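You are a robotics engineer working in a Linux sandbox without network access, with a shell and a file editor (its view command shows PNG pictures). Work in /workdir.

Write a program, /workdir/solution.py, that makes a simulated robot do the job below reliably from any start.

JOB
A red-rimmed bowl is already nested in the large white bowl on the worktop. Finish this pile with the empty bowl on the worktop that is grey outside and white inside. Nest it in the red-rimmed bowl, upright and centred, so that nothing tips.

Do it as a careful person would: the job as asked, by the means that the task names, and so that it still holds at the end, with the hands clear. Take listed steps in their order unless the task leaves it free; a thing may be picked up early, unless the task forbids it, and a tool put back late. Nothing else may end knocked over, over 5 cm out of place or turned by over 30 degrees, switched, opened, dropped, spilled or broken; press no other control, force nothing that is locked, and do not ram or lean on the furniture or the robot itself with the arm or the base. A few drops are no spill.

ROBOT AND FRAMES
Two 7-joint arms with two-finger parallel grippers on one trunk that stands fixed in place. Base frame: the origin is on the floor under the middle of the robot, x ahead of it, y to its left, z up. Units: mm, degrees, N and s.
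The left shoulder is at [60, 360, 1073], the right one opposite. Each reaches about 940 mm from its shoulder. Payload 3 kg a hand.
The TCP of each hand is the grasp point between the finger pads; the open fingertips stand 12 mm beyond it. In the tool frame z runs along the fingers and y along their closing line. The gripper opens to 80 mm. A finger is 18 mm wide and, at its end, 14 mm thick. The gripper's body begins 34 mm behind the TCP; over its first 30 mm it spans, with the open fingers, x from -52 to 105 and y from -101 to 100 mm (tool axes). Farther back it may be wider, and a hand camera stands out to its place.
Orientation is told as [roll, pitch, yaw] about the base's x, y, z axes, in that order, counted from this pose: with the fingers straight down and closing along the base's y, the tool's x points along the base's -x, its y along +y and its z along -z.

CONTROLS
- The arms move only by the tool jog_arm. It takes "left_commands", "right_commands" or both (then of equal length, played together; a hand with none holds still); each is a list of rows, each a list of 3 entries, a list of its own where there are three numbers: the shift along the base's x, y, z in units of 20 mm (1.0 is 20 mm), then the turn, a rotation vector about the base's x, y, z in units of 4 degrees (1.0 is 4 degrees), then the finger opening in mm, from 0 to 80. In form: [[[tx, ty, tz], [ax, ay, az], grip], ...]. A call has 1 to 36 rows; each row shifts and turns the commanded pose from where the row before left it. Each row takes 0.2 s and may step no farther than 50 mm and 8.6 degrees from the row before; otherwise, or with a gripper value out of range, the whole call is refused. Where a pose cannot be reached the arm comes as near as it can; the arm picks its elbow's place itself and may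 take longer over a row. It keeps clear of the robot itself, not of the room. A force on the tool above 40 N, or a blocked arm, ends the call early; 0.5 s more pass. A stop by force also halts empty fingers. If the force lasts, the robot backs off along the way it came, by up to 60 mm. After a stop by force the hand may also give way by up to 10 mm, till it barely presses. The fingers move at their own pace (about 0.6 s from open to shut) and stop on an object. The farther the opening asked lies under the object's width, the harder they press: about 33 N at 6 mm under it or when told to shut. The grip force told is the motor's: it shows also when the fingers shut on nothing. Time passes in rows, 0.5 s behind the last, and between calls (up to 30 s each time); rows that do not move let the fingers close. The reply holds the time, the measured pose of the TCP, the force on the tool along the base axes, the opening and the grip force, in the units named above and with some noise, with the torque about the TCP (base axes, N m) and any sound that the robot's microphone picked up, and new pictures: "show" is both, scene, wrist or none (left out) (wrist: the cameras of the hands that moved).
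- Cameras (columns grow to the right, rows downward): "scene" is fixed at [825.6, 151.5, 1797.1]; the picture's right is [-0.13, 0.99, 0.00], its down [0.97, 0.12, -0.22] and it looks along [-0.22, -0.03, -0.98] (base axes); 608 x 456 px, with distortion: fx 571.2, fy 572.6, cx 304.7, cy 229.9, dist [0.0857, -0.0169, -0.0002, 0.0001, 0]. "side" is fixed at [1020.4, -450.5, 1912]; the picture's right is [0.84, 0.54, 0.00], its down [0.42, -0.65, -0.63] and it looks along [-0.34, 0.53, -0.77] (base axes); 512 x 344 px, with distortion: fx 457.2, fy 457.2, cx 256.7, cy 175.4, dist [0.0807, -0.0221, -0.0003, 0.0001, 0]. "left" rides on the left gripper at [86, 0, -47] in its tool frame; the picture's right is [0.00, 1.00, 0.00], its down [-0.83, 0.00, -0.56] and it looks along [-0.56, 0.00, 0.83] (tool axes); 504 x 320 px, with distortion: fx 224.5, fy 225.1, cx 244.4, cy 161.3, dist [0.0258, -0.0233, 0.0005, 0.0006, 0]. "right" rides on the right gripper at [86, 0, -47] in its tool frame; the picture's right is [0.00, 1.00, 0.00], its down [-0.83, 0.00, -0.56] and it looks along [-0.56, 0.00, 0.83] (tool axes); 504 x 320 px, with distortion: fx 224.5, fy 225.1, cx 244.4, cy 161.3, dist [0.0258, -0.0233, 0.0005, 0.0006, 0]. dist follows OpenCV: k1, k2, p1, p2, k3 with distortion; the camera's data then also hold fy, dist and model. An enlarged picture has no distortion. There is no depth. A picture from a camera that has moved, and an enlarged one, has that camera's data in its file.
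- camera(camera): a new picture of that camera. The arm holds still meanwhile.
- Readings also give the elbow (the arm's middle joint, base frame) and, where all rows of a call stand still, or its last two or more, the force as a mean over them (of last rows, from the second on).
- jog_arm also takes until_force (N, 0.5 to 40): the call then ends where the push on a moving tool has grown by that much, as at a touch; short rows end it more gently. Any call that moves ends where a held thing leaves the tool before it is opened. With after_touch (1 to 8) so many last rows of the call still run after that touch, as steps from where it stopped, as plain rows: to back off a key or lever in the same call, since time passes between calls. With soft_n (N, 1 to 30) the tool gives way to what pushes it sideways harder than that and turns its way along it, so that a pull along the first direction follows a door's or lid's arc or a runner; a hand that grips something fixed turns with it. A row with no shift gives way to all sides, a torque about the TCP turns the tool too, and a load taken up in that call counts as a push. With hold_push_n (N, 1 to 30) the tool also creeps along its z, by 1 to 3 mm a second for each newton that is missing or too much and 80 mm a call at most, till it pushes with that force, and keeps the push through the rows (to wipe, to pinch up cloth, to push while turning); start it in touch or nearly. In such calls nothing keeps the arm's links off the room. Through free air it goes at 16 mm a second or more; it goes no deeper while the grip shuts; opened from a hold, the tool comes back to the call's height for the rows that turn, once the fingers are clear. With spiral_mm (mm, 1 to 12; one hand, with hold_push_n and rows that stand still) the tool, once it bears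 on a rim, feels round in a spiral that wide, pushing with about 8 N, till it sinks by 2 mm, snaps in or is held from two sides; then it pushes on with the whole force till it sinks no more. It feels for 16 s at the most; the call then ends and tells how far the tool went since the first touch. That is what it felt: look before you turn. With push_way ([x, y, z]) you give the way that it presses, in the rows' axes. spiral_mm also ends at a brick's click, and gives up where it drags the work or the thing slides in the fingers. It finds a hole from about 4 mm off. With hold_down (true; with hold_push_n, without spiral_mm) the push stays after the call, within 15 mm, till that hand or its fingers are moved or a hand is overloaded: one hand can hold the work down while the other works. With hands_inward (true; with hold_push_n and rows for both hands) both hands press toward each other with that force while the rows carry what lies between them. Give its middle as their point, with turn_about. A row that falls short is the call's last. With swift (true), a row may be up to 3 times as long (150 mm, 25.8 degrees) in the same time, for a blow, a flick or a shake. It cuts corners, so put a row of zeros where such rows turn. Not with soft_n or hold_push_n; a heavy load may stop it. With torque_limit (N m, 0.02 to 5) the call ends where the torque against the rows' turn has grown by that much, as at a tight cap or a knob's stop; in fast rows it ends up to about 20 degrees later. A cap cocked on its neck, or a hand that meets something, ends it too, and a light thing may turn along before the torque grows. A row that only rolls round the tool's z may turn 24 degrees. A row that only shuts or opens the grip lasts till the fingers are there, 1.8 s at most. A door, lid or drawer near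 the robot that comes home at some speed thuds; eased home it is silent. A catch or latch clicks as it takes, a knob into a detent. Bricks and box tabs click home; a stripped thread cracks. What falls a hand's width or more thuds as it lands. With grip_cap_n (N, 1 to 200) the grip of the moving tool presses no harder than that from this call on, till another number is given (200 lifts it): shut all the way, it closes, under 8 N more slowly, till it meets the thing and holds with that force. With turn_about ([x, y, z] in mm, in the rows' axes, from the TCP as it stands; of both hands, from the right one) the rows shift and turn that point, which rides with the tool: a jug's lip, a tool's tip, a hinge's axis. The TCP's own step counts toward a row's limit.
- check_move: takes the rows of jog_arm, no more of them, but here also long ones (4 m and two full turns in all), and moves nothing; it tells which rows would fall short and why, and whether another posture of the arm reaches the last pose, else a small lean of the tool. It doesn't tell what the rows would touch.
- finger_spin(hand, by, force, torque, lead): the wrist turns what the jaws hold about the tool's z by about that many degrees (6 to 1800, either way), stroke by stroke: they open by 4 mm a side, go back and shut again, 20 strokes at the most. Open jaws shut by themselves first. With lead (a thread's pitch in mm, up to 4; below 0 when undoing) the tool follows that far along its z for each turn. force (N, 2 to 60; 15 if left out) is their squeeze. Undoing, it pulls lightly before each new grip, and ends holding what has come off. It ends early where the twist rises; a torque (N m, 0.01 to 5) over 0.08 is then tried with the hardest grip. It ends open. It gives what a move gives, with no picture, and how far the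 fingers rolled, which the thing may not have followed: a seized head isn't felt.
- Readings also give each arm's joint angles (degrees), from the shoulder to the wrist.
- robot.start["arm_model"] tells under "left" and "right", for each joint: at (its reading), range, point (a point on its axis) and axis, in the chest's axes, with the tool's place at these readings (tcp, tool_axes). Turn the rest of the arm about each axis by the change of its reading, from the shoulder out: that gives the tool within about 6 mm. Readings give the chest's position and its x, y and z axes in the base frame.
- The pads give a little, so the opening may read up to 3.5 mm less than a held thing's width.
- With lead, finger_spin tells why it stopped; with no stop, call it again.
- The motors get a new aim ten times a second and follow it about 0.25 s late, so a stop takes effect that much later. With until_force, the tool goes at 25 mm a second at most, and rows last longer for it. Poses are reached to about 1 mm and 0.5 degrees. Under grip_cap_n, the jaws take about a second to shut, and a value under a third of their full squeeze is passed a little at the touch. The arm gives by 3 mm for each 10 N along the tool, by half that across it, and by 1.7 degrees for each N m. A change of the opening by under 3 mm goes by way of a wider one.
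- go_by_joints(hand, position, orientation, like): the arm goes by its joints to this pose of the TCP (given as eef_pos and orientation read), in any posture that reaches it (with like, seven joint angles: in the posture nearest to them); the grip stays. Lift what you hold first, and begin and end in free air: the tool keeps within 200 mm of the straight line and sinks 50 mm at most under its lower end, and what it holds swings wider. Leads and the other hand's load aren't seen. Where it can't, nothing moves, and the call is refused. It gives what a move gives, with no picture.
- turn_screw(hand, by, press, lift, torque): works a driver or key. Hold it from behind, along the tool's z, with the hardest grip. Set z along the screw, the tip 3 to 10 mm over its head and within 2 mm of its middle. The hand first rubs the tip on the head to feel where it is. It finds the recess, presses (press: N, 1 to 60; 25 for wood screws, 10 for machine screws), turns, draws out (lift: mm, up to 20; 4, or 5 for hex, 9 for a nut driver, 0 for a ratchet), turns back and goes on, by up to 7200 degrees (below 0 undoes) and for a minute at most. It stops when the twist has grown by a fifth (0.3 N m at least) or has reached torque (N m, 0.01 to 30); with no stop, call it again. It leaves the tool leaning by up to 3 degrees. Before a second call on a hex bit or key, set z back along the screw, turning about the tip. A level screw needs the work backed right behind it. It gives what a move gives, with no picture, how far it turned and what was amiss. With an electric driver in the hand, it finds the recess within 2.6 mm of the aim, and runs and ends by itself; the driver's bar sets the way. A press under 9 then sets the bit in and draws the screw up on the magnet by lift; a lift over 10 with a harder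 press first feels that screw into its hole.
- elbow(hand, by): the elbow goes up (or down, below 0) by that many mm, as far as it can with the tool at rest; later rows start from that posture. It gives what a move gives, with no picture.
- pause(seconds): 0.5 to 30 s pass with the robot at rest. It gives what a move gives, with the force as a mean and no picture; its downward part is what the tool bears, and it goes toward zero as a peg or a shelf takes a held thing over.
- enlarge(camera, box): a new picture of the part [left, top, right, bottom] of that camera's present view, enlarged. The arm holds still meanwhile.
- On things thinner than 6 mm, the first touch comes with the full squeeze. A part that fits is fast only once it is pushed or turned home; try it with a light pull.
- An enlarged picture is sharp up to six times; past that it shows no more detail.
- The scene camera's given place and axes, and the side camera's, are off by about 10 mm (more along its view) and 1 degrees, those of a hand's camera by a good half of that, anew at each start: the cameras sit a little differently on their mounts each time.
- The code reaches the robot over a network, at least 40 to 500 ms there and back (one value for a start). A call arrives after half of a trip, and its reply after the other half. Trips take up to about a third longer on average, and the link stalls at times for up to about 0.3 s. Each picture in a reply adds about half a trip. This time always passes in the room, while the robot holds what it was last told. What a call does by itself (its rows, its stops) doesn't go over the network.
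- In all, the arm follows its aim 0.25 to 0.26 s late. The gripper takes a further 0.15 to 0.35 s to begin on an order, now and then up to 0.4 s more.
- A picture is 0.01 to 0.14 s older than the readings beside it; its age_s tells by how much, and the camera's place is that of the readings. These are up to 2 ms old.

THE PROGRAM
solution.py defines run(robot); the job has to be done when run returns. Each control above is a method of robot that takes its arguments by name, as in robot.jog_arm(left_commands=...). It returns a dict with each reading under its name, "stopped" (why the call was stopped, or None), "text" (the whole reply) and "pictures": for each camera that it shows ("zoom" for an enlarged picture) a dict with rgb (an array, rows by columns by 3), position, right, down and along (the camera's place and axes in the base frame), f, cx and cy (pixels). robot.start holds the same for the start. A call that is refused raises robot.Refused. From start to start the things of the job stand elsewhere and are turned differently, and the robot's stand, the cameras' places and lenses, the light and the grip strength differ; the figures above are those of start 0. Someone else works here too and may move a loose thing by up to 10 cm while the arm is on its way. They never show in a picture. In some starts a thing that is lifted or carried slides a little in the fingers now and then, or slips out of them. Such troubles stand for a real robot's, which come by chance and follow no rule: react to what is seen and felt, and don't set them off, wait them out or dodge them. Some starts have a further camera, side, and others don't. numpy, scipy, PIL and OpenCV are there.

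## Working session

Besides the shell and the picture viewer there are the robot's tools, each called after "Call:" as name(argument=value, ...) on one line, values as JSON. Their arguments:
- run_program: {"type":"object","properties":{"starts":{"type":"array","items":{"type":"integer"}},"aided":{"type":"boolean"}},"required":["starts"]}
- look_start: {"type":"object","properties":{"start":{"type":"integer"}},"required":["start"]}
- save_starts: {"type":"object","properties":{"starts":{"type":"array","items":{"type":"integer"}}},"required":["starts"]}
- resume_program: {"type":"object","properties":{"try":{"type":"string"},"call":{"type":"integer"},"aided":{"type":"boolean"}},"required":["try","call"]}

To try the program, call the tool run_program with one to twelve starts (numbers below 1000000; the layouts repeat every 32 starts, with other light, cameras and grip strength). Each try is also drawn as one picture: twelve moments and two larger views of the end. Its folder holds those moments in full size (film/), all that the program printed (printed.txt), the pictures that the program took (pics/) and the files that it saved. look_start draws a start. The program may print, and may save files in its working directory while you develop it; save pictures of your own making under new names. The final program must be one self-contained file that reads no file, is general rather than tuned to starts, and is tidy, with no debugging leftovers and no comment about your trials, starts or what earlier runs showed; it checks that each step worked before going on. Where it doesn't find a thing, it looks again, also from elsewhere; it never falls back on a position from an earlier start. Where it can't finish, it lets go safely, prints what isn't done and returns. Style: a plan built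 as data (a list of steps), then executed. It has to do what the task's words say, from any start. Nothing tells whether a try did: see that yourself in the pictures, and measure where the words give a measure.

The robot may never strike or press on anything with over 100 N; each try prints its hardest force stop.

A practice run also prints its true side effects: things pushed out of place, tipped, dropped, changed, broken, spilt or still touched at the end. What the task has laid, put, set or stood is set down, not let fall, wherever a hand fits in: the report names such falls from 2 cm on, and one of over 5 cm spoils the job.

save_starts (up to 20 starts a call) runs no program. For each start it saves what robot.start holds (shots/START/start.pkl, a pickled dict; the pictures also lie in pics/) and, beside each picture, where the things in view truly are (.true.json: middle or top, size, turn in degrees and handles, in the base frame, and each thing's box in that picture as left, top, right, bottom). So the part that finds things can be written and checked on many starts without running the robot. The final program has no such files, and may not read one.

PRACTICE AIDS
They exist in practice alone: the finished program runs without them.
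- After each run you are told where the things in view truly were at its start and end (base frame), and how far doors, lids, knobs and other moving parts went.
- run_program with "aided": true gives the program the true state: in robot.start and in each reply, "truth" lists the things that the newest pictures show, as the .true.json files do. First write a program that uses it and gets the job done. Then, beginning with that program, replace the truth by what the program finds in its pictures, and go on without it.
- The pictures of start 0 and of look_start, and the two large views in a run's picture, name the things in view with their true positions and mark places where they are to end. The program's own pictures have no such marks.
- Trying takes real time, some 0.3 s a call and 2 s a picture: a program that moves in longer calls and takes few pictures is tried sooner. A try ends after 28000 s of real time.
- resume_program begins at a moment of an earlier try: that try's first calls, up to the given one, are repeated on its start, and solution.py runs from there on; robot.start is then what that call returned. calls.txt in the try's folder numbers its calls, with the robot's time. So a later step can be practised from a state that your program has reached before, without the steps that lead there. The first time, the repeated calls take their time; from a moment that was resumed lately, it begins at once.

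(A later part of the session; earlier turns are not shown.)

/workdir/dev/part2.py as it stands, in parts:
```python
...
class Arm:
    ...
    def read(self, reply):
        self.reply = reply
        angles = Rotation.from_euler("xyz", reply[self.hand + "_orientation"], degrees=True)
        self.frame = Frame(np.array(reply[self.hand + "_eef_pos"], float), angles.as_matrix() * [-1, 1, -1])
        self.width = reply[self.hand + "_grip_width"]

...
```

```bash
cd /workdir && ls . dev runs && wc -l dev/part1.py dev/part2.py && cat dev/part1.py
```

```text
.:
dev
pics
runs
shots
solution.py
start0

dev:
a.png
b.png
e1.py
e2.py
e3.py
end.py
hold.py
hook.py
lib0.py
mkfault.py
ml.py
mont.py
mounts.pkl
mp.py
part1.py
part2.py
rows.pkl
sol.py
t1.py
t10.py
t11.py
t12.py
t13.py
t14.py
t15.py
t2.py
t3.py
t4.py
t5.py
t6.py
t7.py
t8.pkl
t8.py
t9.py
v.py
vis.py

runs:
002_start8
003_start0
003_start1
003_start2
004_start10
004_start11
004_start12
004_start13
004_start14
004_start3
004_start4
004_start5
004_start6
004_start7
004_start8
004_start9
005_start12
005_start8
006_start32
006_start33
006_start34
006_start35
006_start36
006_start37
006_start38
006_start39
006_start40
006_start41
006_start42
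006_start43
007_start44
007_start45
007_start46
007_start47
007_start64
007_start65
007_start66
007_start67
007_start68
007_start69
007_start70
007_start71
008_start0
008_start1
008_start10
008_start2
008_start3
008_start4
008_start5
008_start6
008_start8
008_start9
  253 dev/part1.py
  472 dev/part2.py
  725 total
"""Nest the grey bowl in the red-rimmed bowl that stands in the large white bowl.

Both bowls are found by fitting their rims and floors to the pictures. One hand pinches the
grey bowl's rim, lowers it into the pile till it touches, lets go, and presses the rim level
if it is left leaning. The steps are listed in PLAN. Units: mm, degrees and N, base frame.

A bowl's pose is [x, y, z of the middle of its rim, lean toward x, lean toward y].
"""
from collections import Counter, namedtuple
from contextlib import suppress
from itertools import chain

import cv2
import numpy as np
from scipy.ndimage import gaussian_filter1d, map_coordinates
from scipy.optimize import least_squares
from scipy.spatial.transform import Rotation

# rim, floor: radii of the two circles that show inside a bowl; depth: how far apart they are;
# top: height of the rim where the bowl stands; colour: weights of R, G, B under which the rim
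# darkens outward; reverse: how much an edge counts that brightens instead.
Shape = namedtuple("Shape", "name rim floor depth top colour reverse")
GREY = Shape("grey bowl", 73.5, 33.0, 58.2, 918.0, (0.75, 1.75, -1.5), 0.3)
RED = Shape("red-rimmed bowl", 93.5, 29.3, 76.6, 942.0, (-1.0, 2.0, 0.0), 0.0)

UP = np.array([0.0, 0.0, 1.0])


# ---------------------------------------------------------------- geometry

def unit(vectors):
    return vectors / (np.linalg.norm(vectors, axis=-1, keepdims=True) + 1e-12)


def turn(vector):
    return Rotation.from_rotvec(vector, degrees=True).as_matrix()


def grid(*ranges):
    return np.stack(np.meshgrid(*ranges, indexing="ij"), -1).reshape(-1, len(ranges)).astype(float)


def span(limit, step):
    return np.arange(-limit, limit + step / 2, step)


def axis_of(poses):
    lean = np.radians(poses[..., 3:])
    angle = np.linalg.norm(lean, axis=-1, keepdims=True)
    return np.concatenate([lean * np.sinc(angle / np.pi), np.cos(angle)], -1)


def pose_of(middle, axis):
    angle = np.degrees(np.arccos(np.clip(axis[..., 2:], -1, 1)))
    return np.concatenate([middle, unit(axis[..., :2]) * angle], -1)


def tilt_of(pose):
    return float(np.linalg.norm(pose[3:]))


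def apart(one, other):
    return float(np.linalg.norm(one[:2] - other[:2]))


def ring(poses, radius, depth=0.0, count=60):
    """Points of a circle round the bowl's axis, that far under its rim."""
    axis = axis_of(poses)[..., None, :]
    first = unit(np.cross([0.0, 1.0, 0.0], axis))
    angle = np.linspace(0, 2 * np.pi, count, endpoint=False)[:, None]
    spokes = np.cos(angle) * first + np.sin(angle) * np.cross(axis, first)
    return poses[..., None, :3] - depth * axis + radius * spokes


# ---------------------------------------------------------------- seeing

Edge = namedtuple("Edge", "circle found pixels outward weight hits seen")
Fit = namedtuple("Fit", "pose view rim floor merit")

LOOSE = np.array([20, 20, 20, 10, 10.0])
STANDING = np.array([20, 20, 0.3, 0.1, 0.1])


class View:
    """A picture with its camera; mount corrects the camera's place and turn, in its own axes."""

    def __init__(self, picture, mount=np.zeros(6)):
        self.picture = picture
        self.levels = np.log(picture["rgb"].astype(np.float32) + 20)
        self.clear = np.zeros(self.levels.shape[:2], np.uint8)
        self.clear[3:-3, 3:-3] = 1
        self.remount(mount)

    def remount(self, mount):
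        given = np.column_stack([self.picture[key] for key in ("right", "down", "along")])
        self.origin = self.picture["position"] + given @ mount[:3]
        self.axes = given @ turn(mount[3:])

    def project(self, points):
        lens = self.picture
        local = (points - self.origin) @ self.axes
        x, y = (local[..., k] / np.maximum(local[..., 2], 1.0) for k in (0, 1))
        k1, k2, p1, p2, k3 = lens.get("dist", np.zeros(5))
        rr = np.minimum(x * x + y * y, 2.5)
        gain = 1 + rr * (k1 + rr * (k2 + rr * k3))
        u = x * gain + 2 * p1 * x * y + p2 * (rr + 2 * x * x)
        v = y * gain + 2 * p2 * x * y + p1 * (rr + 2 * y * y)
        return np.stack([lens["cx"] + lens["f"] * u, lens["cy"] + lens.get("fy", lens["f"]) * v], -1)

    def lookup(self, image, pixels):
        at = np.clip(np.rint(pixels), 0, np.array(self.clear.shape[::-1]) - 1).astype(int)
        return image[at[..., 1], at[..., 0]]

    def outline(self, points):
        """Pixels of a circle, their outward normals, and which of them can be seen."""
        pixels = self.project(points)
        along = unit(np.roll(pixels, -1, axis=-2) - np.roll(pixels, 1, axis=-2))
        return pixels, along[..., ::-1] * [-1, 1], self.lookup(self.clear, pixels) > 0

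    def cover(self, points):
        """Disregard what lies behind the body that these points span."""
        corners = np.clip(self.project(points), -2000, 2000).astype(np.int32)
        cv2.fillConvexPoly(self.clear, cv2.convexHull(corners), 0)

    def signal(self, shape):
        return self.levels @ np.float32(shape.colour)


def rim_scores(view, shape, poses, blur):
    """For each pose, how well its rim lies along an edge (0 to 1)."""
    slope = -np.stack(np.gradient(cv2.GaussianBlur(view.signal(shape), (0, 0), blur))[::-1], -1)
    slope /= np.sqrt((slope ** 2).sum(-1, keepdims=True) + (0.006 / blur) ** 2)
    scores = []
    for part in np.array_split(poses, len(poses) // 4000 + 1):
        pixels, outward, seen = view.outline(ring(part, shape.rim, count=40))
        match = (view.lookup(slope, pixels) * outward).sum(-1)
        match = match ** 6 * np.where(match > 0, 1, shape.reverse)
        scores.append((match * seen).sum(-1) / np.maximum(seen.sum(-1), 22))
    return np.concatenate(scores)


def trace(view, shape, pose, reach, floor):
    """Edge points within reach (pixels) of the rim, a step, or of the floor ring, a dark line."""
    circle = (shape.floor, shape.depth, 40) if floor else (shape.rim, 0.0, 120)
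    points = ring(pose, *circle)
    pixels, outward, seen = view.outline(points)
    offsets = span(1.5 * reach + 3, 0.5)
    samples = (pixels[:, None, None] + outward[:, None, None] * offsets[:, None, None]
               + (outward[:, ::-1] * [1, -1])[:, None, None] * span(1.5, 1.5)[:, None])
    image = view.levels[..., 1] if floor else view.signal(shape)
    profile = map_coordinates(image, [samples[..., 1], samples[..., 0]], order=1, mode="nearest")
    width = max(2.4 if floor else 1.4, reach / 2)
    if floor:
        sight = view.origin - points
        through = points + sight * (shape.depth / (sight @ axis_of(pose)))[:, None]
        seen &= np.linalg.norm(through - pose[:3], axis=1) < shape.rim - 4
        response = 1.4 * width ** 2 * gaussian_filter1d(profile.mean(-1), width, order=2, truncate=6)
    else:
        response = -1.4 * width * gaussian_filter1d(profile.mean(-1), width, order=1)
    worth = np.where(response > 0, 1, 0 if floor else shape.reverse)
    response = np.abs(response)
    peak = (response > np.roll(response, 1, 1)) & (response >= np.roll(response, -1, 1))
    peak &= (np.abs(offsets) <= reach) & (response * worth > 0.006)
    best = (peak * worth * np.minimum(response, 0.12) * np.exp(-(offsets / reach) ** 2)).argmax(1)
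    found = seen & peak.any(1)
    before, top, after = (response[found, best[found] + k] for k in (-1, 0, 1))
    shift = offsets[best[found]] + 0.25 * (after - before) / (2 * top - before - after)
    hits = np.abs(shift) < reach * (0.8 if floor else 0.5)
    return Edge(circle, found, pixels[found] + outward[found] * shift[:, None], outward[found],
                np.minimum(top / 0.025, 1) * np.sqrt(worth[found, best[found]]), hits.sum(), seen.sum())


def misfit(view, pose, edges):
    return np.concatenate([
        ((view.project(ring(pose, *edge.circle)[edge.found]) - edge.pixels) * edge.outward).sum(-1)
        * edge.weight for edge in edges])


def softened(misses, scale):
    """Residuals in which stray points count for little."""
    return np.sign(misses) * scale * np.sqrt(np.log1p((misses / scale) ** 2))


def refine(view, shape, guess, slack, blur):
    pose = guess
    for reach in np.geomspace(3.5 * blur, 2, 4 if blur < 3 else 7):
        edges = [trace(view, shape, pose, reach, floor) for floor in (False, True)]
        pose = least_squares(
            lambda p: np.r_[softened(misfit(view, p, edges), reach / 3), (p - guess) / slack],
            pose, max_nfev=8).x
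    reach = 2.4 * np.clip(view.picture["f"] / np.linalg.norm(pose[:3] - view.origin), 1, 2)
    rim, floor = (trace(view, shape, pose, reach, floor) for floor in (False, True))
    return Fit(pose, view, rim, floor, (rim.hits + 2 * floor.hits) / max(rim.seen + 2 * floor.seen, 40))


def upper_quartile(view, image, pose, radii):
    """Of the image's values along circles in the plane of the rim."""
    pixels = view.project(np.vstack([ring(pose, radius, count=120) for radius in radii]))
    values = view.lookup(image, pixels[view.lookup(view.clear, pixels) > 0])
    return np.percentile(values, 75) if len(values) else 0.0


def has_red_rim(view, pose):
    redness = view.levels[..., 0] - view.levels[..., 1]
    rim = max(upper_quartile(view, redness, pose, [RED.rim + k]) for k in range(-2, 4))
    return rim - upper_quartile(view, redness, pose, [RED.rim - 8]) > 0.12


def is_white_and_empty(view, pose):
    green = view.levels[..., 1]
    roughness = np.hypot(*np.gradient(cv2.GaussianBlur(green, (0, 0), 1.0)))
    return (upper_quartile(view, roughness, pose, [15, 30, 45, 60]) < 0.05
            and upper_quartile(view, green, pose, [30, 60]) > np.percentile(green, 75) - 1.0)


def convincing(shape, fit, known):
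    if shape is RED:
        return fit.rim.hits > 0.6 * max(fit.rim.seen, 20) and has_red_rim(fit.view, fit.pose)
    return fit.merit > 0.72 and (known or fit.floor.hits > 0.62 * max(fit.floor.seen, 20)
                                 and is_white_and_empty(fit.view, fit.pose))


def locate(view, shape, poses, slack=LOOSE, blur=1.5, tries=4, known=False):
    """The best fit of a bowl near any of the poses, or None. A known one needn't show its floor."""
    scores = rim_scores(view, shape, poses, blur)
    fits = []
    for _ in range(tries):
        guess = poses[scores.argmax()]
        fit = refine(view, shape, guess, slack, blur)
        if (np.abs(fit.pose - guess) < [45, 45, 45, 15, 15]).all() and convincing(shape, fit, known):
            fits.append(fit)
        scores[np.linalg.norm(poses - guess, axis=1) < 20 / blur] = 0
        if scores.max() < 0.2:
            break
    return max(fits, key=lambda fit: fit.merit, default=None)


def around(pose, reach, step, rise=0):
    """Poses like this one, shifted by up to reach sideways and rise up or down."""
    return pose + grid(span(reach, step), span(reach, step), span(rise, 4), [0], [0])


def calibrate(fits):
    """A hand camera's mount and the pile's pose, from views of it with the hand turned differently."""
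    def residuals(x):
        misses = []
        for fit in fits:
            fit.view.remount(x[:6])
            misses.append(misfit(fit.view, np.r_[x[6:], RED.top, 0, 0], [fit.rim, fit.floor]))
        return np.r_[softened(np.concatenate(misses), 2) / 2, x[:3] / [4, 4, 7], x[3:6] / 0.45]

    x = least_squares(residuals, np.r_[np.zeros(6), fits[-1].pose[:2]]).x
    return x[:6], np.r_[x[6:], RED.top, 0, 0]
```

```bash
cd /workdir && cat dev/part2.py; cat dev/hook.py; cat dev/mkfault.py
```

```text
# ---------------------------------------------------------------- moving

SHOULDER = np.array([60.0, 360.0, 1073.0])
WRIST_BEHIND, WRIST_ASIDE = 207.0, 88.0
MAX_STRETCH = 713.0
FINGERTIP = 12.0
HAND_BOXES = [((-52, -101, -200), (35, 101, -34)), ((35, -25, -200), (105, 25, -34))]
OPEN_FINGERS_BOX = ((-12, -50, -34), (12, 50, FINGERTIP))


class Setback(Exception):
    """A step's check has failed."""


class Frame(namedtuple("Frame", "position axes")):
    """A pose of the tool."""

    def shifted(self, shift):
        return Frame(self.position + shift, self.axes)

    def backed(self, distance):
        return self.shifted(-distance * self.axes[:, 2])

    def twisted(self, vector):
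        return Frame(self.position, self.axes @ turn(vector))

    def carry(self, pose, other):
        """Where a bowl that is held at pose in this frame comes to be in the other one."""
        change = other.axes @ self.axes.T
        return pose_of(other.position + change @ (pose[:3] - self.position), change @ axis_of(pose))

    def touches(self, points, boxes):
        local = (points - self.position) @ self.axes
        return any(((local + 4 > low) & (local - 4 < high)).all(1).any() for low, high in boxes)


def heading(azimuth):
    return turn(azimuth * UP)[:, 0]


def azimuth_of(vector):
    return np.degrees(np.arctan2(vector[1], vector[0]))


def spoke(pose, azimuth):
    """The direction from the middle of a bowl's rim to its point at that azimuth."""
    axis, way = axis_of(pose), heading(azimuth)
    return unit(way - (way @ axis) * axis)


def outward_from_zero(limit, step):
    return sorted(span(limit, step), key=abs)


class Arm:
    def __init__(self, robot, hand):
        self.robot, self.hand = robot, hand
        self.side = 1 if hand == "left" else -1
        self.shoulder = SHOULDER * [1, self.side, 1]
        self.home = self.shoulder + [420, 0, 170]
        self.read(robot.start)
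        self.aim = self.frame
        self.opening = 80.0

    def read(self, reply):
        self.reply = reply
        angles = Rotation.from_euler("xyz", reply[self.hand + "_orientation"], degrees=True)
        self.frame = Frame(np.array(reply[self.hand + "_eef_pos"], float), angles.as_matrix() * [-1, 1, -1])
        self.width = reply[self.hand + "_grip_width"]

    def near_side(self, place):
        """The azimuth from a place toward the shoulder."""
        return azimuth_of(self.shoulder[:2] - place[:2])

    def leaning(self, way, lean, up=UP):
        """Tool axes with the hand leaning that way from up, and the fingers closing along it."""
        sine, cosine = np.sin(np.radians(lean)), np.cos(np.radians(lean))
        y, z = self.side * (sine * up - cosine * way), -cosine * up - sine * way
        return np.column_stack([np.cross(y, z), y, z])

    def reaches(self, frame):
        x, y, z = (self.shoulder - frame.backed(WRIST_BEHIND).position) @ frame.axes
        return np.hypot(np.hypot(x, y) - WRIST_ASIDE, z) < MAX_STRETCH

    def move(self, target=None, opening=None, pace=35.0, rest=2, **options):
        """Ease along a straight line, by up to pace mm a row. Gives the reason of a stop, or None."""
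        target = target or self.aim
        if opening is not None:
            self.opening = float(np.clip(opening, 0, 80))
        shift = target.position - self.aim.position
        swing = Rotation.from_matrix(target.axes @ self.aim.axes.T).as_rotvec(degrees=True)
        count = min(int(max(np.linalg.norm(shift) / pace, np.linalg.norm(swing) / 7)) + 3, 36 - rest)
        shares = np.array([min(k + 1, count - k, 3) for k in range(count)] + [0] * rest)
        rows = [[(share * shift / 20).tolist(), (share * swing / 4).tolist(), self.opening]
                for share in shares / shares.sum()]
        self.read(self.robot.jog_arm(**{self.hand + "_commands": rows}, **options))
        stop = self.reply["stopped"]
        if not stop and np.linalg.norm(self.frame.position - target.position) > 8:
            stop = "the arm fell short of its aim"
        self.aim = self.frame if stop else target
        return stop

    def go(self, *arguments, **options):
        """A move that has to arrive."""
        stop = self.move(*arguments, **options)
        if stop:
            raise Setback(stop)


# ---------------------------------------------------------------- the job

WORKTOP = 850.0
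WALL_LEAN = 18.0        # of the grey bowl's wall, just under its rim
WALL_RADIUS = 72.5
WALL_WIDTHS = (1.5, 7.5)  # what the opening reads with that wall between the pads
PINCH_DEPTH = 4.0       # of the TCP under the rim: deeper, the outer finger won't fit into the pile
SEAT = 942.0            # height of the grey rim once it is nested
CARRY_HEIGHT = 1035.0   # of the grey rim, with the bowl's foot well over the pile
TRAVEL_HEIGHT = 1035.0  # of the empty hand's TCP
LEVEL, UPRIGHT = 3.0, 7.0  # the tilt that is aimed for, and the most that is accepted
CENTRED = 10.0
SIDE_BY_SIDE = 192.0    # between the middles of the pile and of a bowl that rises past it


def locate_held(view, frame, pose):
    """The fit of a bowl that was held at pose, and may have slid or swivelled between the pads."""
    stayed = locate(view, GREY, pose[None], LOOSE / 5, blur=5, known=True)
    if stayed and stayed.merit > 0.9:
        return stayed
    slides = grid(span(9, 3), span(20, 4), span(6, 6), span(3, 3), span(6, 3))
    frames = Frame(frame.position + slides[:, 3:] @ frame.axes[:, 1:].T, frame.axes @ turn(slides[:, :3]))
    slid = locate(view, GREY, frame.carry(pose, frames), LOOSE / 5, blur=4, tries=6, known=True)
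    return slid if slid and (not stayed or slid.merit > stayed.merit + 0.05) else stayed


class Job:
    def __init__(self, robot):
        self.robot = robot
        self.arm, self.other = Arm(robot, "left"), Arm(robot, "right")
        self.cameras = [name for name in ("scene", "left", "right", "side") if name in robot.start["pictures"]]
        self.mounts = {}
        self.pile = self.bowl = None
        self.hold = None   # (tool frame, bowl pose) as last seen together
        self.place = None  # the spot where the bowl was first taken up

    # ---- looking

    def view(self, camera, reply=None):
        reply = reply or self.robot.camera(camera=camera)
        return View(reply["pictures"][camera], self.mounts.get(camera, np.zeros(6)))

    def look_from(self, frame, **options):
        self.arm.go(frame, show="wrist", **options)
        return self.view(self.arm.hand, self.arm.reply)

    def viewpoint(self, pose, distance=130.0):
        way = heading(self.arm.near_side(pose))
        axes = self.arm.leaning(way, WALL_LEAN)
        middle = np.r_[pose[:2], max(pose[2], GREY.top)]
        frame = Frame(middle + 60 * way + 25 * axes[:, 0], axes).backed(distance)
        for _ in range(30):
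            if not self.arm.reaches(frame):
                frame = frame.shifted(10 * way)
        return frame

    def nested_poses(self):
        return self.pile + grid(span(12, 4), span(12, 4), [0, 5, 10], span(40, 4), span(40, 4))

    def spot(self, shape):
        """Rough poses of a bowl from any camera: standing, nested, or leaning near its last place."""
        families = [grid(np.arange(350, 1100, 4), span(560, 4), [shape.top], [0], [0])]
        if shape is GREY and self.bowl is not None and self.pile is not None:
            leaning = grid(span(180, 6), span(180, 6), [0, 25, 50], span(30, 15), span(30, 15))
            families += [self.nested_poses(), leaning + np.r_[self.bowl[:2], shape.top, 0, 0]]
        views = {}
        for poses in families:
            for camera in self.cameras:
                if camera not in views:
                    views[camera] = self.view(camera)
                fit = locate(views[camera], shape, poses, tries=6)
                if fit:
                    yield fit.pose

    def sightings(self, shape):
        """Rough poses as seen from here, then with the arm drawn back, then from other places."""
        yield from self.spot(shape)
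        for x, y in ((560, 360), (650, 120), (850, 0), (850, 300)):
            self.arm.go(self.viewpoint(np.array([x, y * self.arm.side, shape.top]), 320))
            yield from self.spot(shape)
        raise Setback(f"the {shape.name} is nowhere to be seen")

    def is_nested(self):
        return apart(self.bowl, self.pile) < 40 and abs(self.bowl[2] - SEAT) < 30

    def pile_points(self):
        return np.vstack([ring(self.pile, radius, depth) for radius, depth in ((95, 0), (105, 6), (95, 35))])

    # ---- holding

    def is_holding(self):
        return self.hold is not None and self.arm.opening == 0 and self.arm.width > WALL_WIDTHS[0]

    def check_hold(self, view):
        """See how the bowl sits in the fingers now, and mask it in the view."""
        frame = self.arm.frame
        self.bowl = self.hold[0].carry(self.hold[1], frame)
        if not self.is_holding():
            raise Setback("the bowl has slipped out of the fingers")
        fit = locate_held(view, frame, self.bowl)
        if not fit:
            raise Setback("can't see how the bowl sits in the fingers")
        self.bowl = fit.pose
        self.hold = (frame, fit.pose)
        view.cover(np.vstack([ring(fit.pose, radius, depth) for radius, depth in ((78, 0), (70, 28), (42, 70))]))

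    def levelled(self, middle):
        """The tool frame that holds the bowl level with the middle of its rim there."""
        frame, bowl = self.hold
        righting = turn([bowl[4], -bowl[3], 0])
        offset = righting @ (frame.position - bowl[:3])
        spin = self.arm.near_side(middle) - azimuth_of(offset)
        for extra in outward_from_zero(70, 10):
            change = turn((spin + extra) * UP)
            target = Frame(middle + change @ offset, change @ righting @ frame.axes)
            if self.arm.reaches(target) and not target.touches(self.pile_points(), HAND_BOXES):
                return target
        raise Setback("the hand can't set the bowl down there as it is held")

    def seated(self):
        """The tool frame as the bowl comes to rest in the pile."""
        return self.levelled(np.r_[self.pile[:2], SEAT + 5])

    def over_pile(self, height):
        """The tool frame on the slanting way down into the pile, with the grey rim at that height."""
        rise = height - (SEAT + 5)
        return self.seated().shifted(rise * UP + 0.3 * max(rise - 25, 0) * heading(self.arm.near_side(self.pile)))

    def pinch(self, variation):
        """A free grip on the rim, toward the arm and away from the pile; pitched if the reach needs it."""
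        axis, near = axis_of(self.bowl), self.arm.near_side(self.bowl)
        away = (azimuth_of(self.bowl - self.pile) - near + 180) % 360 - 180
        for pitch in (0, 20, 35):
            for offset in outward_from_zero(90, 15):
                way = spoke(self.bowl, near + np.clip(away, -20, 20) + variation + offset)
                frame = Frame(self.bowl[:3] + WALL_RADIUS * way, self.arm.leaning(way, WALL_LEAN, axis))
                frame = frame.backed(pitch / 20 - PINCH_DEPTH).twisted([0, pitch, 0])
                corners = frame.position + grid([-52, 105], [-101, 101], [-34]) @ frame.axes.T
                if (not self.arm.reaches(frame) or corners[:, 2].min() < WORKTOP + 25
                        or frame.touches(self.pile_points(), HAND_BOXES + [OPEN_FINGERS_BOX])):
                    continue
                self.hold = (frame, self.bowl)
                try:
                    self.seated()
                    return frame
                except Setback:
                    continue
        raise Setback("no grip on the rim is free and within reach")

    def rise(self):
        """Draw the empty fingers out the way they went in, and up over everything."""
        if self.arm.frame.position[2] < TRAVEL_HEIGHT - 10:
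            self.arm.move(self.arm.aim.backed(40), pace=8, rest=0)
            self.arm.move(self.arm.aim.shifted(max(TRAVEL_HEIGHT - self.arm.aim.position[2], 0) * UP), rest=0)

    def free_hand(self):
        """After a setback: put a bowl that is still held back on its spot, and get clear."""
        arm = self.arm
        if self.is_holding():
            down = self.levelled(self.place)
            if apart(self.bowl, self.place) > 40:
                arm.move(arm.aim.shifted((CARRY_HEIGHT - self.bowl[2]) * UP), pace=20)
                arm.move(down.shifted((CARRY_HEIGHT - self.place[2]) * UP), pace=20)
            if arm.frame.position[2] > down.position[2] + 25:
                arm.move(down.shifted(25 * UP), pace=15)
            if arm.frame.position[2] > down.position[2] + 4 and self.is_holding():
                arm.move(down.shifted(-4 * UP), pace=2, until_force=2.5)
            arm.move(opening=40)
        self.hold = None
        self.rise()

    # ---- levelling

    def push_frames(self):
        """Where a fingertip meets a high part of the nested rim, and where that part is level."""
        high = np.degrees(np.arctan2(-self.bowl[4], -self.bowl[3]))
        for offset in outward_from_zero(70, 10):
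            start = self.bowl[:3] + WALL_RADIUS * spoke(self.bowl, high + offset)
            end = np.r_[self.pile[:2], SEAT] + WALL_RADIUS * heading(high + offset)
            way = heading(self.arm.near_side(end))
            for lean, roll, edge in ((12, 0, 6), (20, 0, 6), (28, 0, 6), (25, 90, 3), (40, 90, 3)):
                axes = self.arm.leaning(way, lean)
                tip = FINGERTIP * axes[:, 2] - edge * self.arm.side * axes[:, 1]
                first, last = (Frame(point - tip, axes).twisted([0, 0, roll * self.arm.side]) for point in (start, end))
                if (self.arm.reaches(first) and self.arm.reaches(last)
                        and not first.touches(ring(self.bowl, GREY.rim), HAND_BOXES)
                        and not last.touches(self.pile_points(), HAND_BOXES)):
                    return first, last
        return None

    def inspect(self):
        """Measure the pile and the grey bowl in it."""
        view = self.look_from(self.viewpoint(self.pile, 115))
        pile = locate(view, RED, around(self.pile, 110, 2), STANDING, blur=2)
        if not pile:
            raise Setback("the red rim isn't in view")
        self.pile = pile.pose
        bowl = locate(view, GREY, self.nested_poses(), blur=2)
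        if not bowl:
            raise Setback("the grey bowl isn't in the pile")
        self.bowl = bowl.pose

    # ---- the steps

    def choose_hand(self, attempt):
        self.bowl = next(self.sightings(GREY))
        if self.bowl[1] * self.arm.side < 0:
            self.arm, self.other = self.other, self.arm
        self.other.go(Frame(self.other.home, self.other.aim.axes))

    def measure_pile(self, attempt):
        self.mounts = {}
        for rough in self.sightings(RED):
            fits = []
            for roll in (0, -90 * self.arm.side, 0):
                rough = np.r_[rough[:2], RED.top, 0, 0]
                view = self.look_from(self.viewpoint(rough).twisted([0, 0, roll]), opening=56)
                fits.append(locate(view, RED, around(rough, 40 if fits else 120, 3, rise=16), blur=2))
                if not fits[-1]:
                    break
                rough = fits[-1].pose
            if all(fits) and apart(fits[0].pose, fits[2].pose) < 4:
                self.mounts[self.arm.hand], self.pile = calibrate(fits[1:])
                return

    def measure_bowl(self, attempt):
        for rough in chain([self.bowl], self.sightings(GREY)):
            view = self.look_from(self.viewpoint(rough), opening=56)
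            fit = (locate(view, GREY, around(np.r_[rough[:2], GREY.top, 0, 0], 130, 2), blur=2)
                   or locate(view, GREY, around(rough, 45, 3, rise=36), blur=2))
            if fit:
                self.bowl = fit.pose
                return "level the bowl" if self.is_nested() else None

    def reach_round_rim(self, attempt):
        variation = outward_from_zero(20, 10)[attempt % 5]
        for _ in range(3):
            view = self.look_from(self.pinch(variation).backed(60), opening=56)
            fit = locate(view, GREY, around(self.bowl, 20, 2), blur=2.5)
            if not fit:
                raise Setback("the bowl is no longer where it was")
            moved, self.bowl = apart(fit.pose, self.bowl), fit.pose
            if moved < 6:
                break
        if tilt_of(self.bowl) < 3 and abs(self.bowl[2] - GREY.top) < 3:
            self.bowl[2:] = GREY.top, 0, 0
        view = self.look_from(self.pinch(variation), pace=5, until_force=6)
        fit = locate(view, GREY, around(self.bowl, 6, 2), LOOSE / 5, blur=2.5, known=True)
        if not fit or apart(fit.pose, self.bowl) > 10:
            raise Setback("the rim isn't between the fingers")

    def grip_rim(self, attempt):
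        if self.place is None:
            self.place = self.bowl[:3]
        view = self.look_from(self.arm.aim, opening=0)
        if not WALL_WIDTHS[0] < self.arm.width < WALL_WIDTHS[1]:
            raise Setback(f"the fingers shut to {self.arm.width} mm, not flat on the wall")
        self.check_hold(view)

    def lift_bowl(self, attempt):
        """Up and clear of the pile's side; a bowl that has strayed comes back over its first spot."""
        distance = apart(self.bowl, self.pile)
        away = unit(self.bowl[:2] - self.pile[:2]) * np.clip(SIDE_BY_SIDE - distance, 0, 15)
        back = (self.place - self.bowl[:3])[:2] * (distance > apart(self.place, self.pile))
        self.arm.go(self.arm.aim.shifted(np.r_[away, 12]), pace=6, rest=0)
        self.check_hold(self.look_from(self.arm.aim.shifted(np.r_[back, CARRY_HEIGHT - 12 - self.bowl[2]]), pace=20))

    def carry_to_pile(self, attempt):
        for _ in range(4):
            view = self.look_from(self.over_pile(CARRY_HEIGHT), pace=25)
            self.check_hold(view)
            fit = locate(view, RED, around(self.pile, 110, 2), STANDING, blur=2)
            seen = fit.pose if fit else next(self.spot(RED), None)
            if seen is None:
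                break
            moved, self.pile = apart(seen, self.pile), np.r_[seen[:2], RED.top, 0, 0]
            if fit and moved < 6 and tilt_of(self.bowl) < 6:
                return
        raise Setback("the pile isn't under the bowl")

    def lower_bowl(self, attempt):
        view = self.look_from(self.over_pile(SEAT + 32), pace=5, until_force=6)
        self.check_hold(view)
        if not has_red_rim(view, self.pile):
            raise Setback("the pile isn't under the bowl")
        seat = self.seated()
        seat = seat.shifted(np.r_[1.5 * unit(self.pile[:2] - seat.position[:2]), 0])
        self.arm.go(seat.shifted(12 * UP), pace=5)
        self.arm.move(seat.shifted(-4 * UP), pace=1, until_force=3, show="wrist")
        self.check_hold(self.view(self.arm.hand, self.arm.reply))
        if self.bowl[2] > SEAT + 15 or apart(self.bowl, self.pile) > CENTRED:
            raise Setback("the bowl hasn't come down into the pile")

    def let_go(self, attempt):
        held = self.arm.width
        self.arm.move(opening=held + 6)
        if self.arm.width < held + 2:
            raise Setback("the fingers haven't opened")
        self.arm.move(self.arm.aim.backed(35), pace=3, rest=0)

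    def level_bowl(self, attempt):
        self.inspect()
        for _ in range(5):
            frames = self.push_frames() if tilt_of(self.bowl) > LEVEL else None
            if not frames:
                break
            first, last = frames
            self.arm.go(first.backed(80), opening=0, rest=0)
            self.arm.go(first.backed(8), pace=15)
            self.arm.move(last, pace=1.5, until_force=6)
            self.rise()
            self.inspect()
        if tilt_of(self.bowl) > UPRIGHT or apart(self.bowl, self.pile) > CENTRED or not self.is_nested():
            raise Setback(f"the bowl leans by {tilt_of(self.bowl):.0f} degrees "
                          f"and is {apart(self.bowl, self.pile):.0f} mm off the middle")

    def withdraw(self, attempt):
        self.arm.go(Frame(self.arm.home, self.arm.aim.axes), opening=80)


# action checks its own result and may name a step to skip to; after a setback the plan goes on
# at back_to, until the step has failed that many times.
Step = namedtuple("Step", "name action back_to tries")
PLAN = [
    Step("choose the hand", Job.choose_hand, "choose the hand", 2),
    Step("measure the pile", Job.measure_pile, "measure the pile", 2),
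    Step("measure the bowl", Job.measure_bowl, "measure the pile", 2),
    Step("reach round the rim", Job.reach_round_rim, "measure the bowl", 6),
    Step("grip the rim", Job.grip_rim, "measure the bowl", 5),
    Step("lift the bowl", Job.lift_bowl, "measure the bowl", 6),
    Step("carry it to the pile", Job.carry_to_pile, "measure the pile", 6),
    Step("lower it into the pile", Job.lower_bowl, "measure the pile", 5),
    Step("let go", Job.let_go, "measure the pile", 2),
    Step("level the bowl", Job.level_bowl, "measure the pile", 2),
    Step("withdraw", Job.withdraw, "withdraw", 2),
]


def run(robot):
    job = Job(robot)
    names = [step.name for step in PLAN]
    failures = Counter()
    index = 0
    while index < len(PLAN):
        step = PLAN[index]
        try:
            skip_to = step.action(job, sum(failures.values()))
            index = names.index(skip_to) if skip_to else index + 1
        except (Setback, robot.Refused) as trouble:
            print(f"Setback at '{step.name}': {trouble}")
            failures[step.name] += 1
            index = names.index(step.back_to)
            with suppress(Setback, robot.Refused):
                job.free_hand()
            if failures[step.name] >= step.tries:
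                with suppress(Setback, robot.Refused):
                    job.withdraw(0)
                print("Not done: " + ", ".join(names[names.index(step.name):]))
                return
    print(f"Nested: the grey bowl leans by {tilt_of(job.bowl):.1f} degrees "
          f"and is {apart(job.bowl, job.pile):.1f} mm off the middle.")


# ---- development hook (not part of the final program)
import pickle as _pk, sys as _sys
np.set_printoptions(precision=1,suppress=True,linewidth=200,floatmode='fixed')
_run=run; _LOG=[]; _T={}; _J=[]
def _w(*a): print(*a,file=open('log.txt','a'))
def _who():
    f=_sys._getframe(2); n=[]
    while f and f.f_code.co_name not in('run',):
        if f.f_code.co_name not in('move','go','look_from','view','locate','call'): n.append(f.f_code.co_name)
        f=f.f_back
    return '<'.join(n[:2])
class _R:
    def __init__(s,r):
        s.r=r; s.start=r.start; s.Refused=r.Refused
        for t in r.start.get('truth') or []: _T.setdefault(t['name'],{}).update(t)
    def __getattr__(s,n):
        def call(**k):
            r=getattr(s.r,n)(**k); who=_who()
            for t in r.get('truth') or []: _T.setdefault(t['name'],{}).update(t)
            _LOG.append((who,dict(r),{k:dict(v) for k,v in _T.items()}))
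            b=_T.get('cereal bowl',{}); nb=_T.get('noodle bowl',{})
            h='right' if 'right_commands' in k else 'left'
            if n=='jog_arm': _w(len(_LOG),who,f"t{r['clock']:.0f}",np.array(r[h+'_eef_pos']),np.array(r[h+'_orientation']),'F',np.array(r.get(h+'_mean force',r[h+'_force'])),'w',r[h+'_grip_width'],(r['stopped'] or '')[30:56],*(('|',b.get('centre'),b.get('tilt'),nb.get('top'),nb.get('tilt')) if b else ()))
            else: _w(len(_LOG),who,n,k)
            return r
        return call
_loc=locate
def locate(view,shape,poses,*a,**k):
    f=_loc(view,shape,poses,*a,**k)
    _w('      see',shape.name[:4],len(poses),*((f.pose,f'{f.merit:.2f} {f.rim.hits}/{f.rim.seen} {f.floor.hits}/{f.floor.seen}') if f else (None,)))
    return f
_cal=calibrate
def calibrate(f):
    m=_cal(f); _w('      mount',*m); return m
def run(robot):
    try: _run(_R(robot))
    finally: _pk.dump(_LOG,open('log.pkl','wb'))
import sys,pickle
# mkfault.py start=fault ...
F={}
for a in sys.argv[1:]:
    s,f=a.split('=')
    F[tuple(pickle.load(open(f'/workdir/shots/{s}/start.pkl','rb'))['left_eef_pos'])]=f
src=''.join(open('/workdir/dev/'+n).read() for n in ('part1.py','part2.py','hook.py'))
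src+=f'''
_F={F!r}
_run2=run
def run(robot):
    global MAX_STRETCH
    f=min(_F.items(),key=lambda kv:np.linalg.norm(np.array(kv[0])-robot.start['left_eef_pos']))[1].split(':')
    print('FAULT',f); done=[]
    def wrap(name,pre):
        for i,st in enumerate(PLAN):
            if st.action.__name__==name:
                def act(job,n,a=st.action):
                    if not done: done.append(1); pre(job)
                    return a(job,n)
                PLAN[i]=st._replace(action=act)
    if f[0]=='bowl':
        def pre(job): job.bowl=job.bowl+[float(f[2]),float(f[3]),0,0,0]
        wrap(f[1],pre)
    if f[0]=='pile':
        def pre(job): job.pile=job.pile+[float(f[2]),float(f[3]),0,0,0]
        wrap(f[1],pre)
    if f[0]=='drop':
        def pre(job):
            way=unit(job.bowl[:2]-job.pile[:2])
            job.arm.go(job.levelled(np.r_[job.pile[:2]+float(f[1])*way,CARRY_HEIGHT]),pace=25)
            job.arm.move(opening=9); job.arm.move(opening=0)
        wrap('carry_to_pile',pre)
    if f[0]=='reach': MAX_STRETCH=float(f[1])
    if f[0]=='right':
        def pre(job):
            job.arm,job.other=job.other,job.arm
            job.other.go(Frame(job.other.home,job.other.aim.axes))
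        wrap('measure_pile',pre)
    if f[0]=='blind':
        def pre(job): job.cameras=['left']
        wrap('choose_hand',pre)
    _run2(robot)
'''
open('/workdir/solution.py','w').write(src)
```

```bash
cd /workdir && cat dev/part1.py dev/part2.py dev/hook.py > solution.py && cat dev/part1.py dev/part2.py > dev/sol.py && python -c "import ast;ast.parse(open('solution.py').read())" && cat dev/t15.py && ls shots
```

```text
import sys,pickle
sys.path.insert(0,'dev')
from sol import *
np.set_printoptions(precision=1,suppress=True)
class R: start=pickle.load(open('shots/4/start.pkl','rb'))
j=Job(R)
for d in range(920,1030,8):
    j.pile=np.r_[j.arm.shoulder[:2]+d*heading(-23)[:2],942,0,0]; j.bowl=np.r_[j.pile[:2]+[-170,160],918,0,0]
    try:
        f=j.pinch(0); s=j.seated()
        print(d,'pitch',np.degrees(np.arcsin(f.axes[2,0])).round(),'spin',(azimuth_of(s.position-j.pile[:3])-j.arm.near_side(j.pile)+180)%360-180,j.arm.reaches(j.over_pile(CARRY_HEIGHT)),j.arm.reaches(j.over_pile(SEAT+32)),end=' ')
    except Setback as e: print(d,e,end=' ')
    out=[]
    for az in (0,90,180,270):
        j.bowl=np.r_[j.pile[:3],10*heading(az-23)[:2]]; out.append(j.push_frames() is not None)
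    print(out)
0
1
10
11
12
13
14
15
2
3
4
5
6
7
8
9
```

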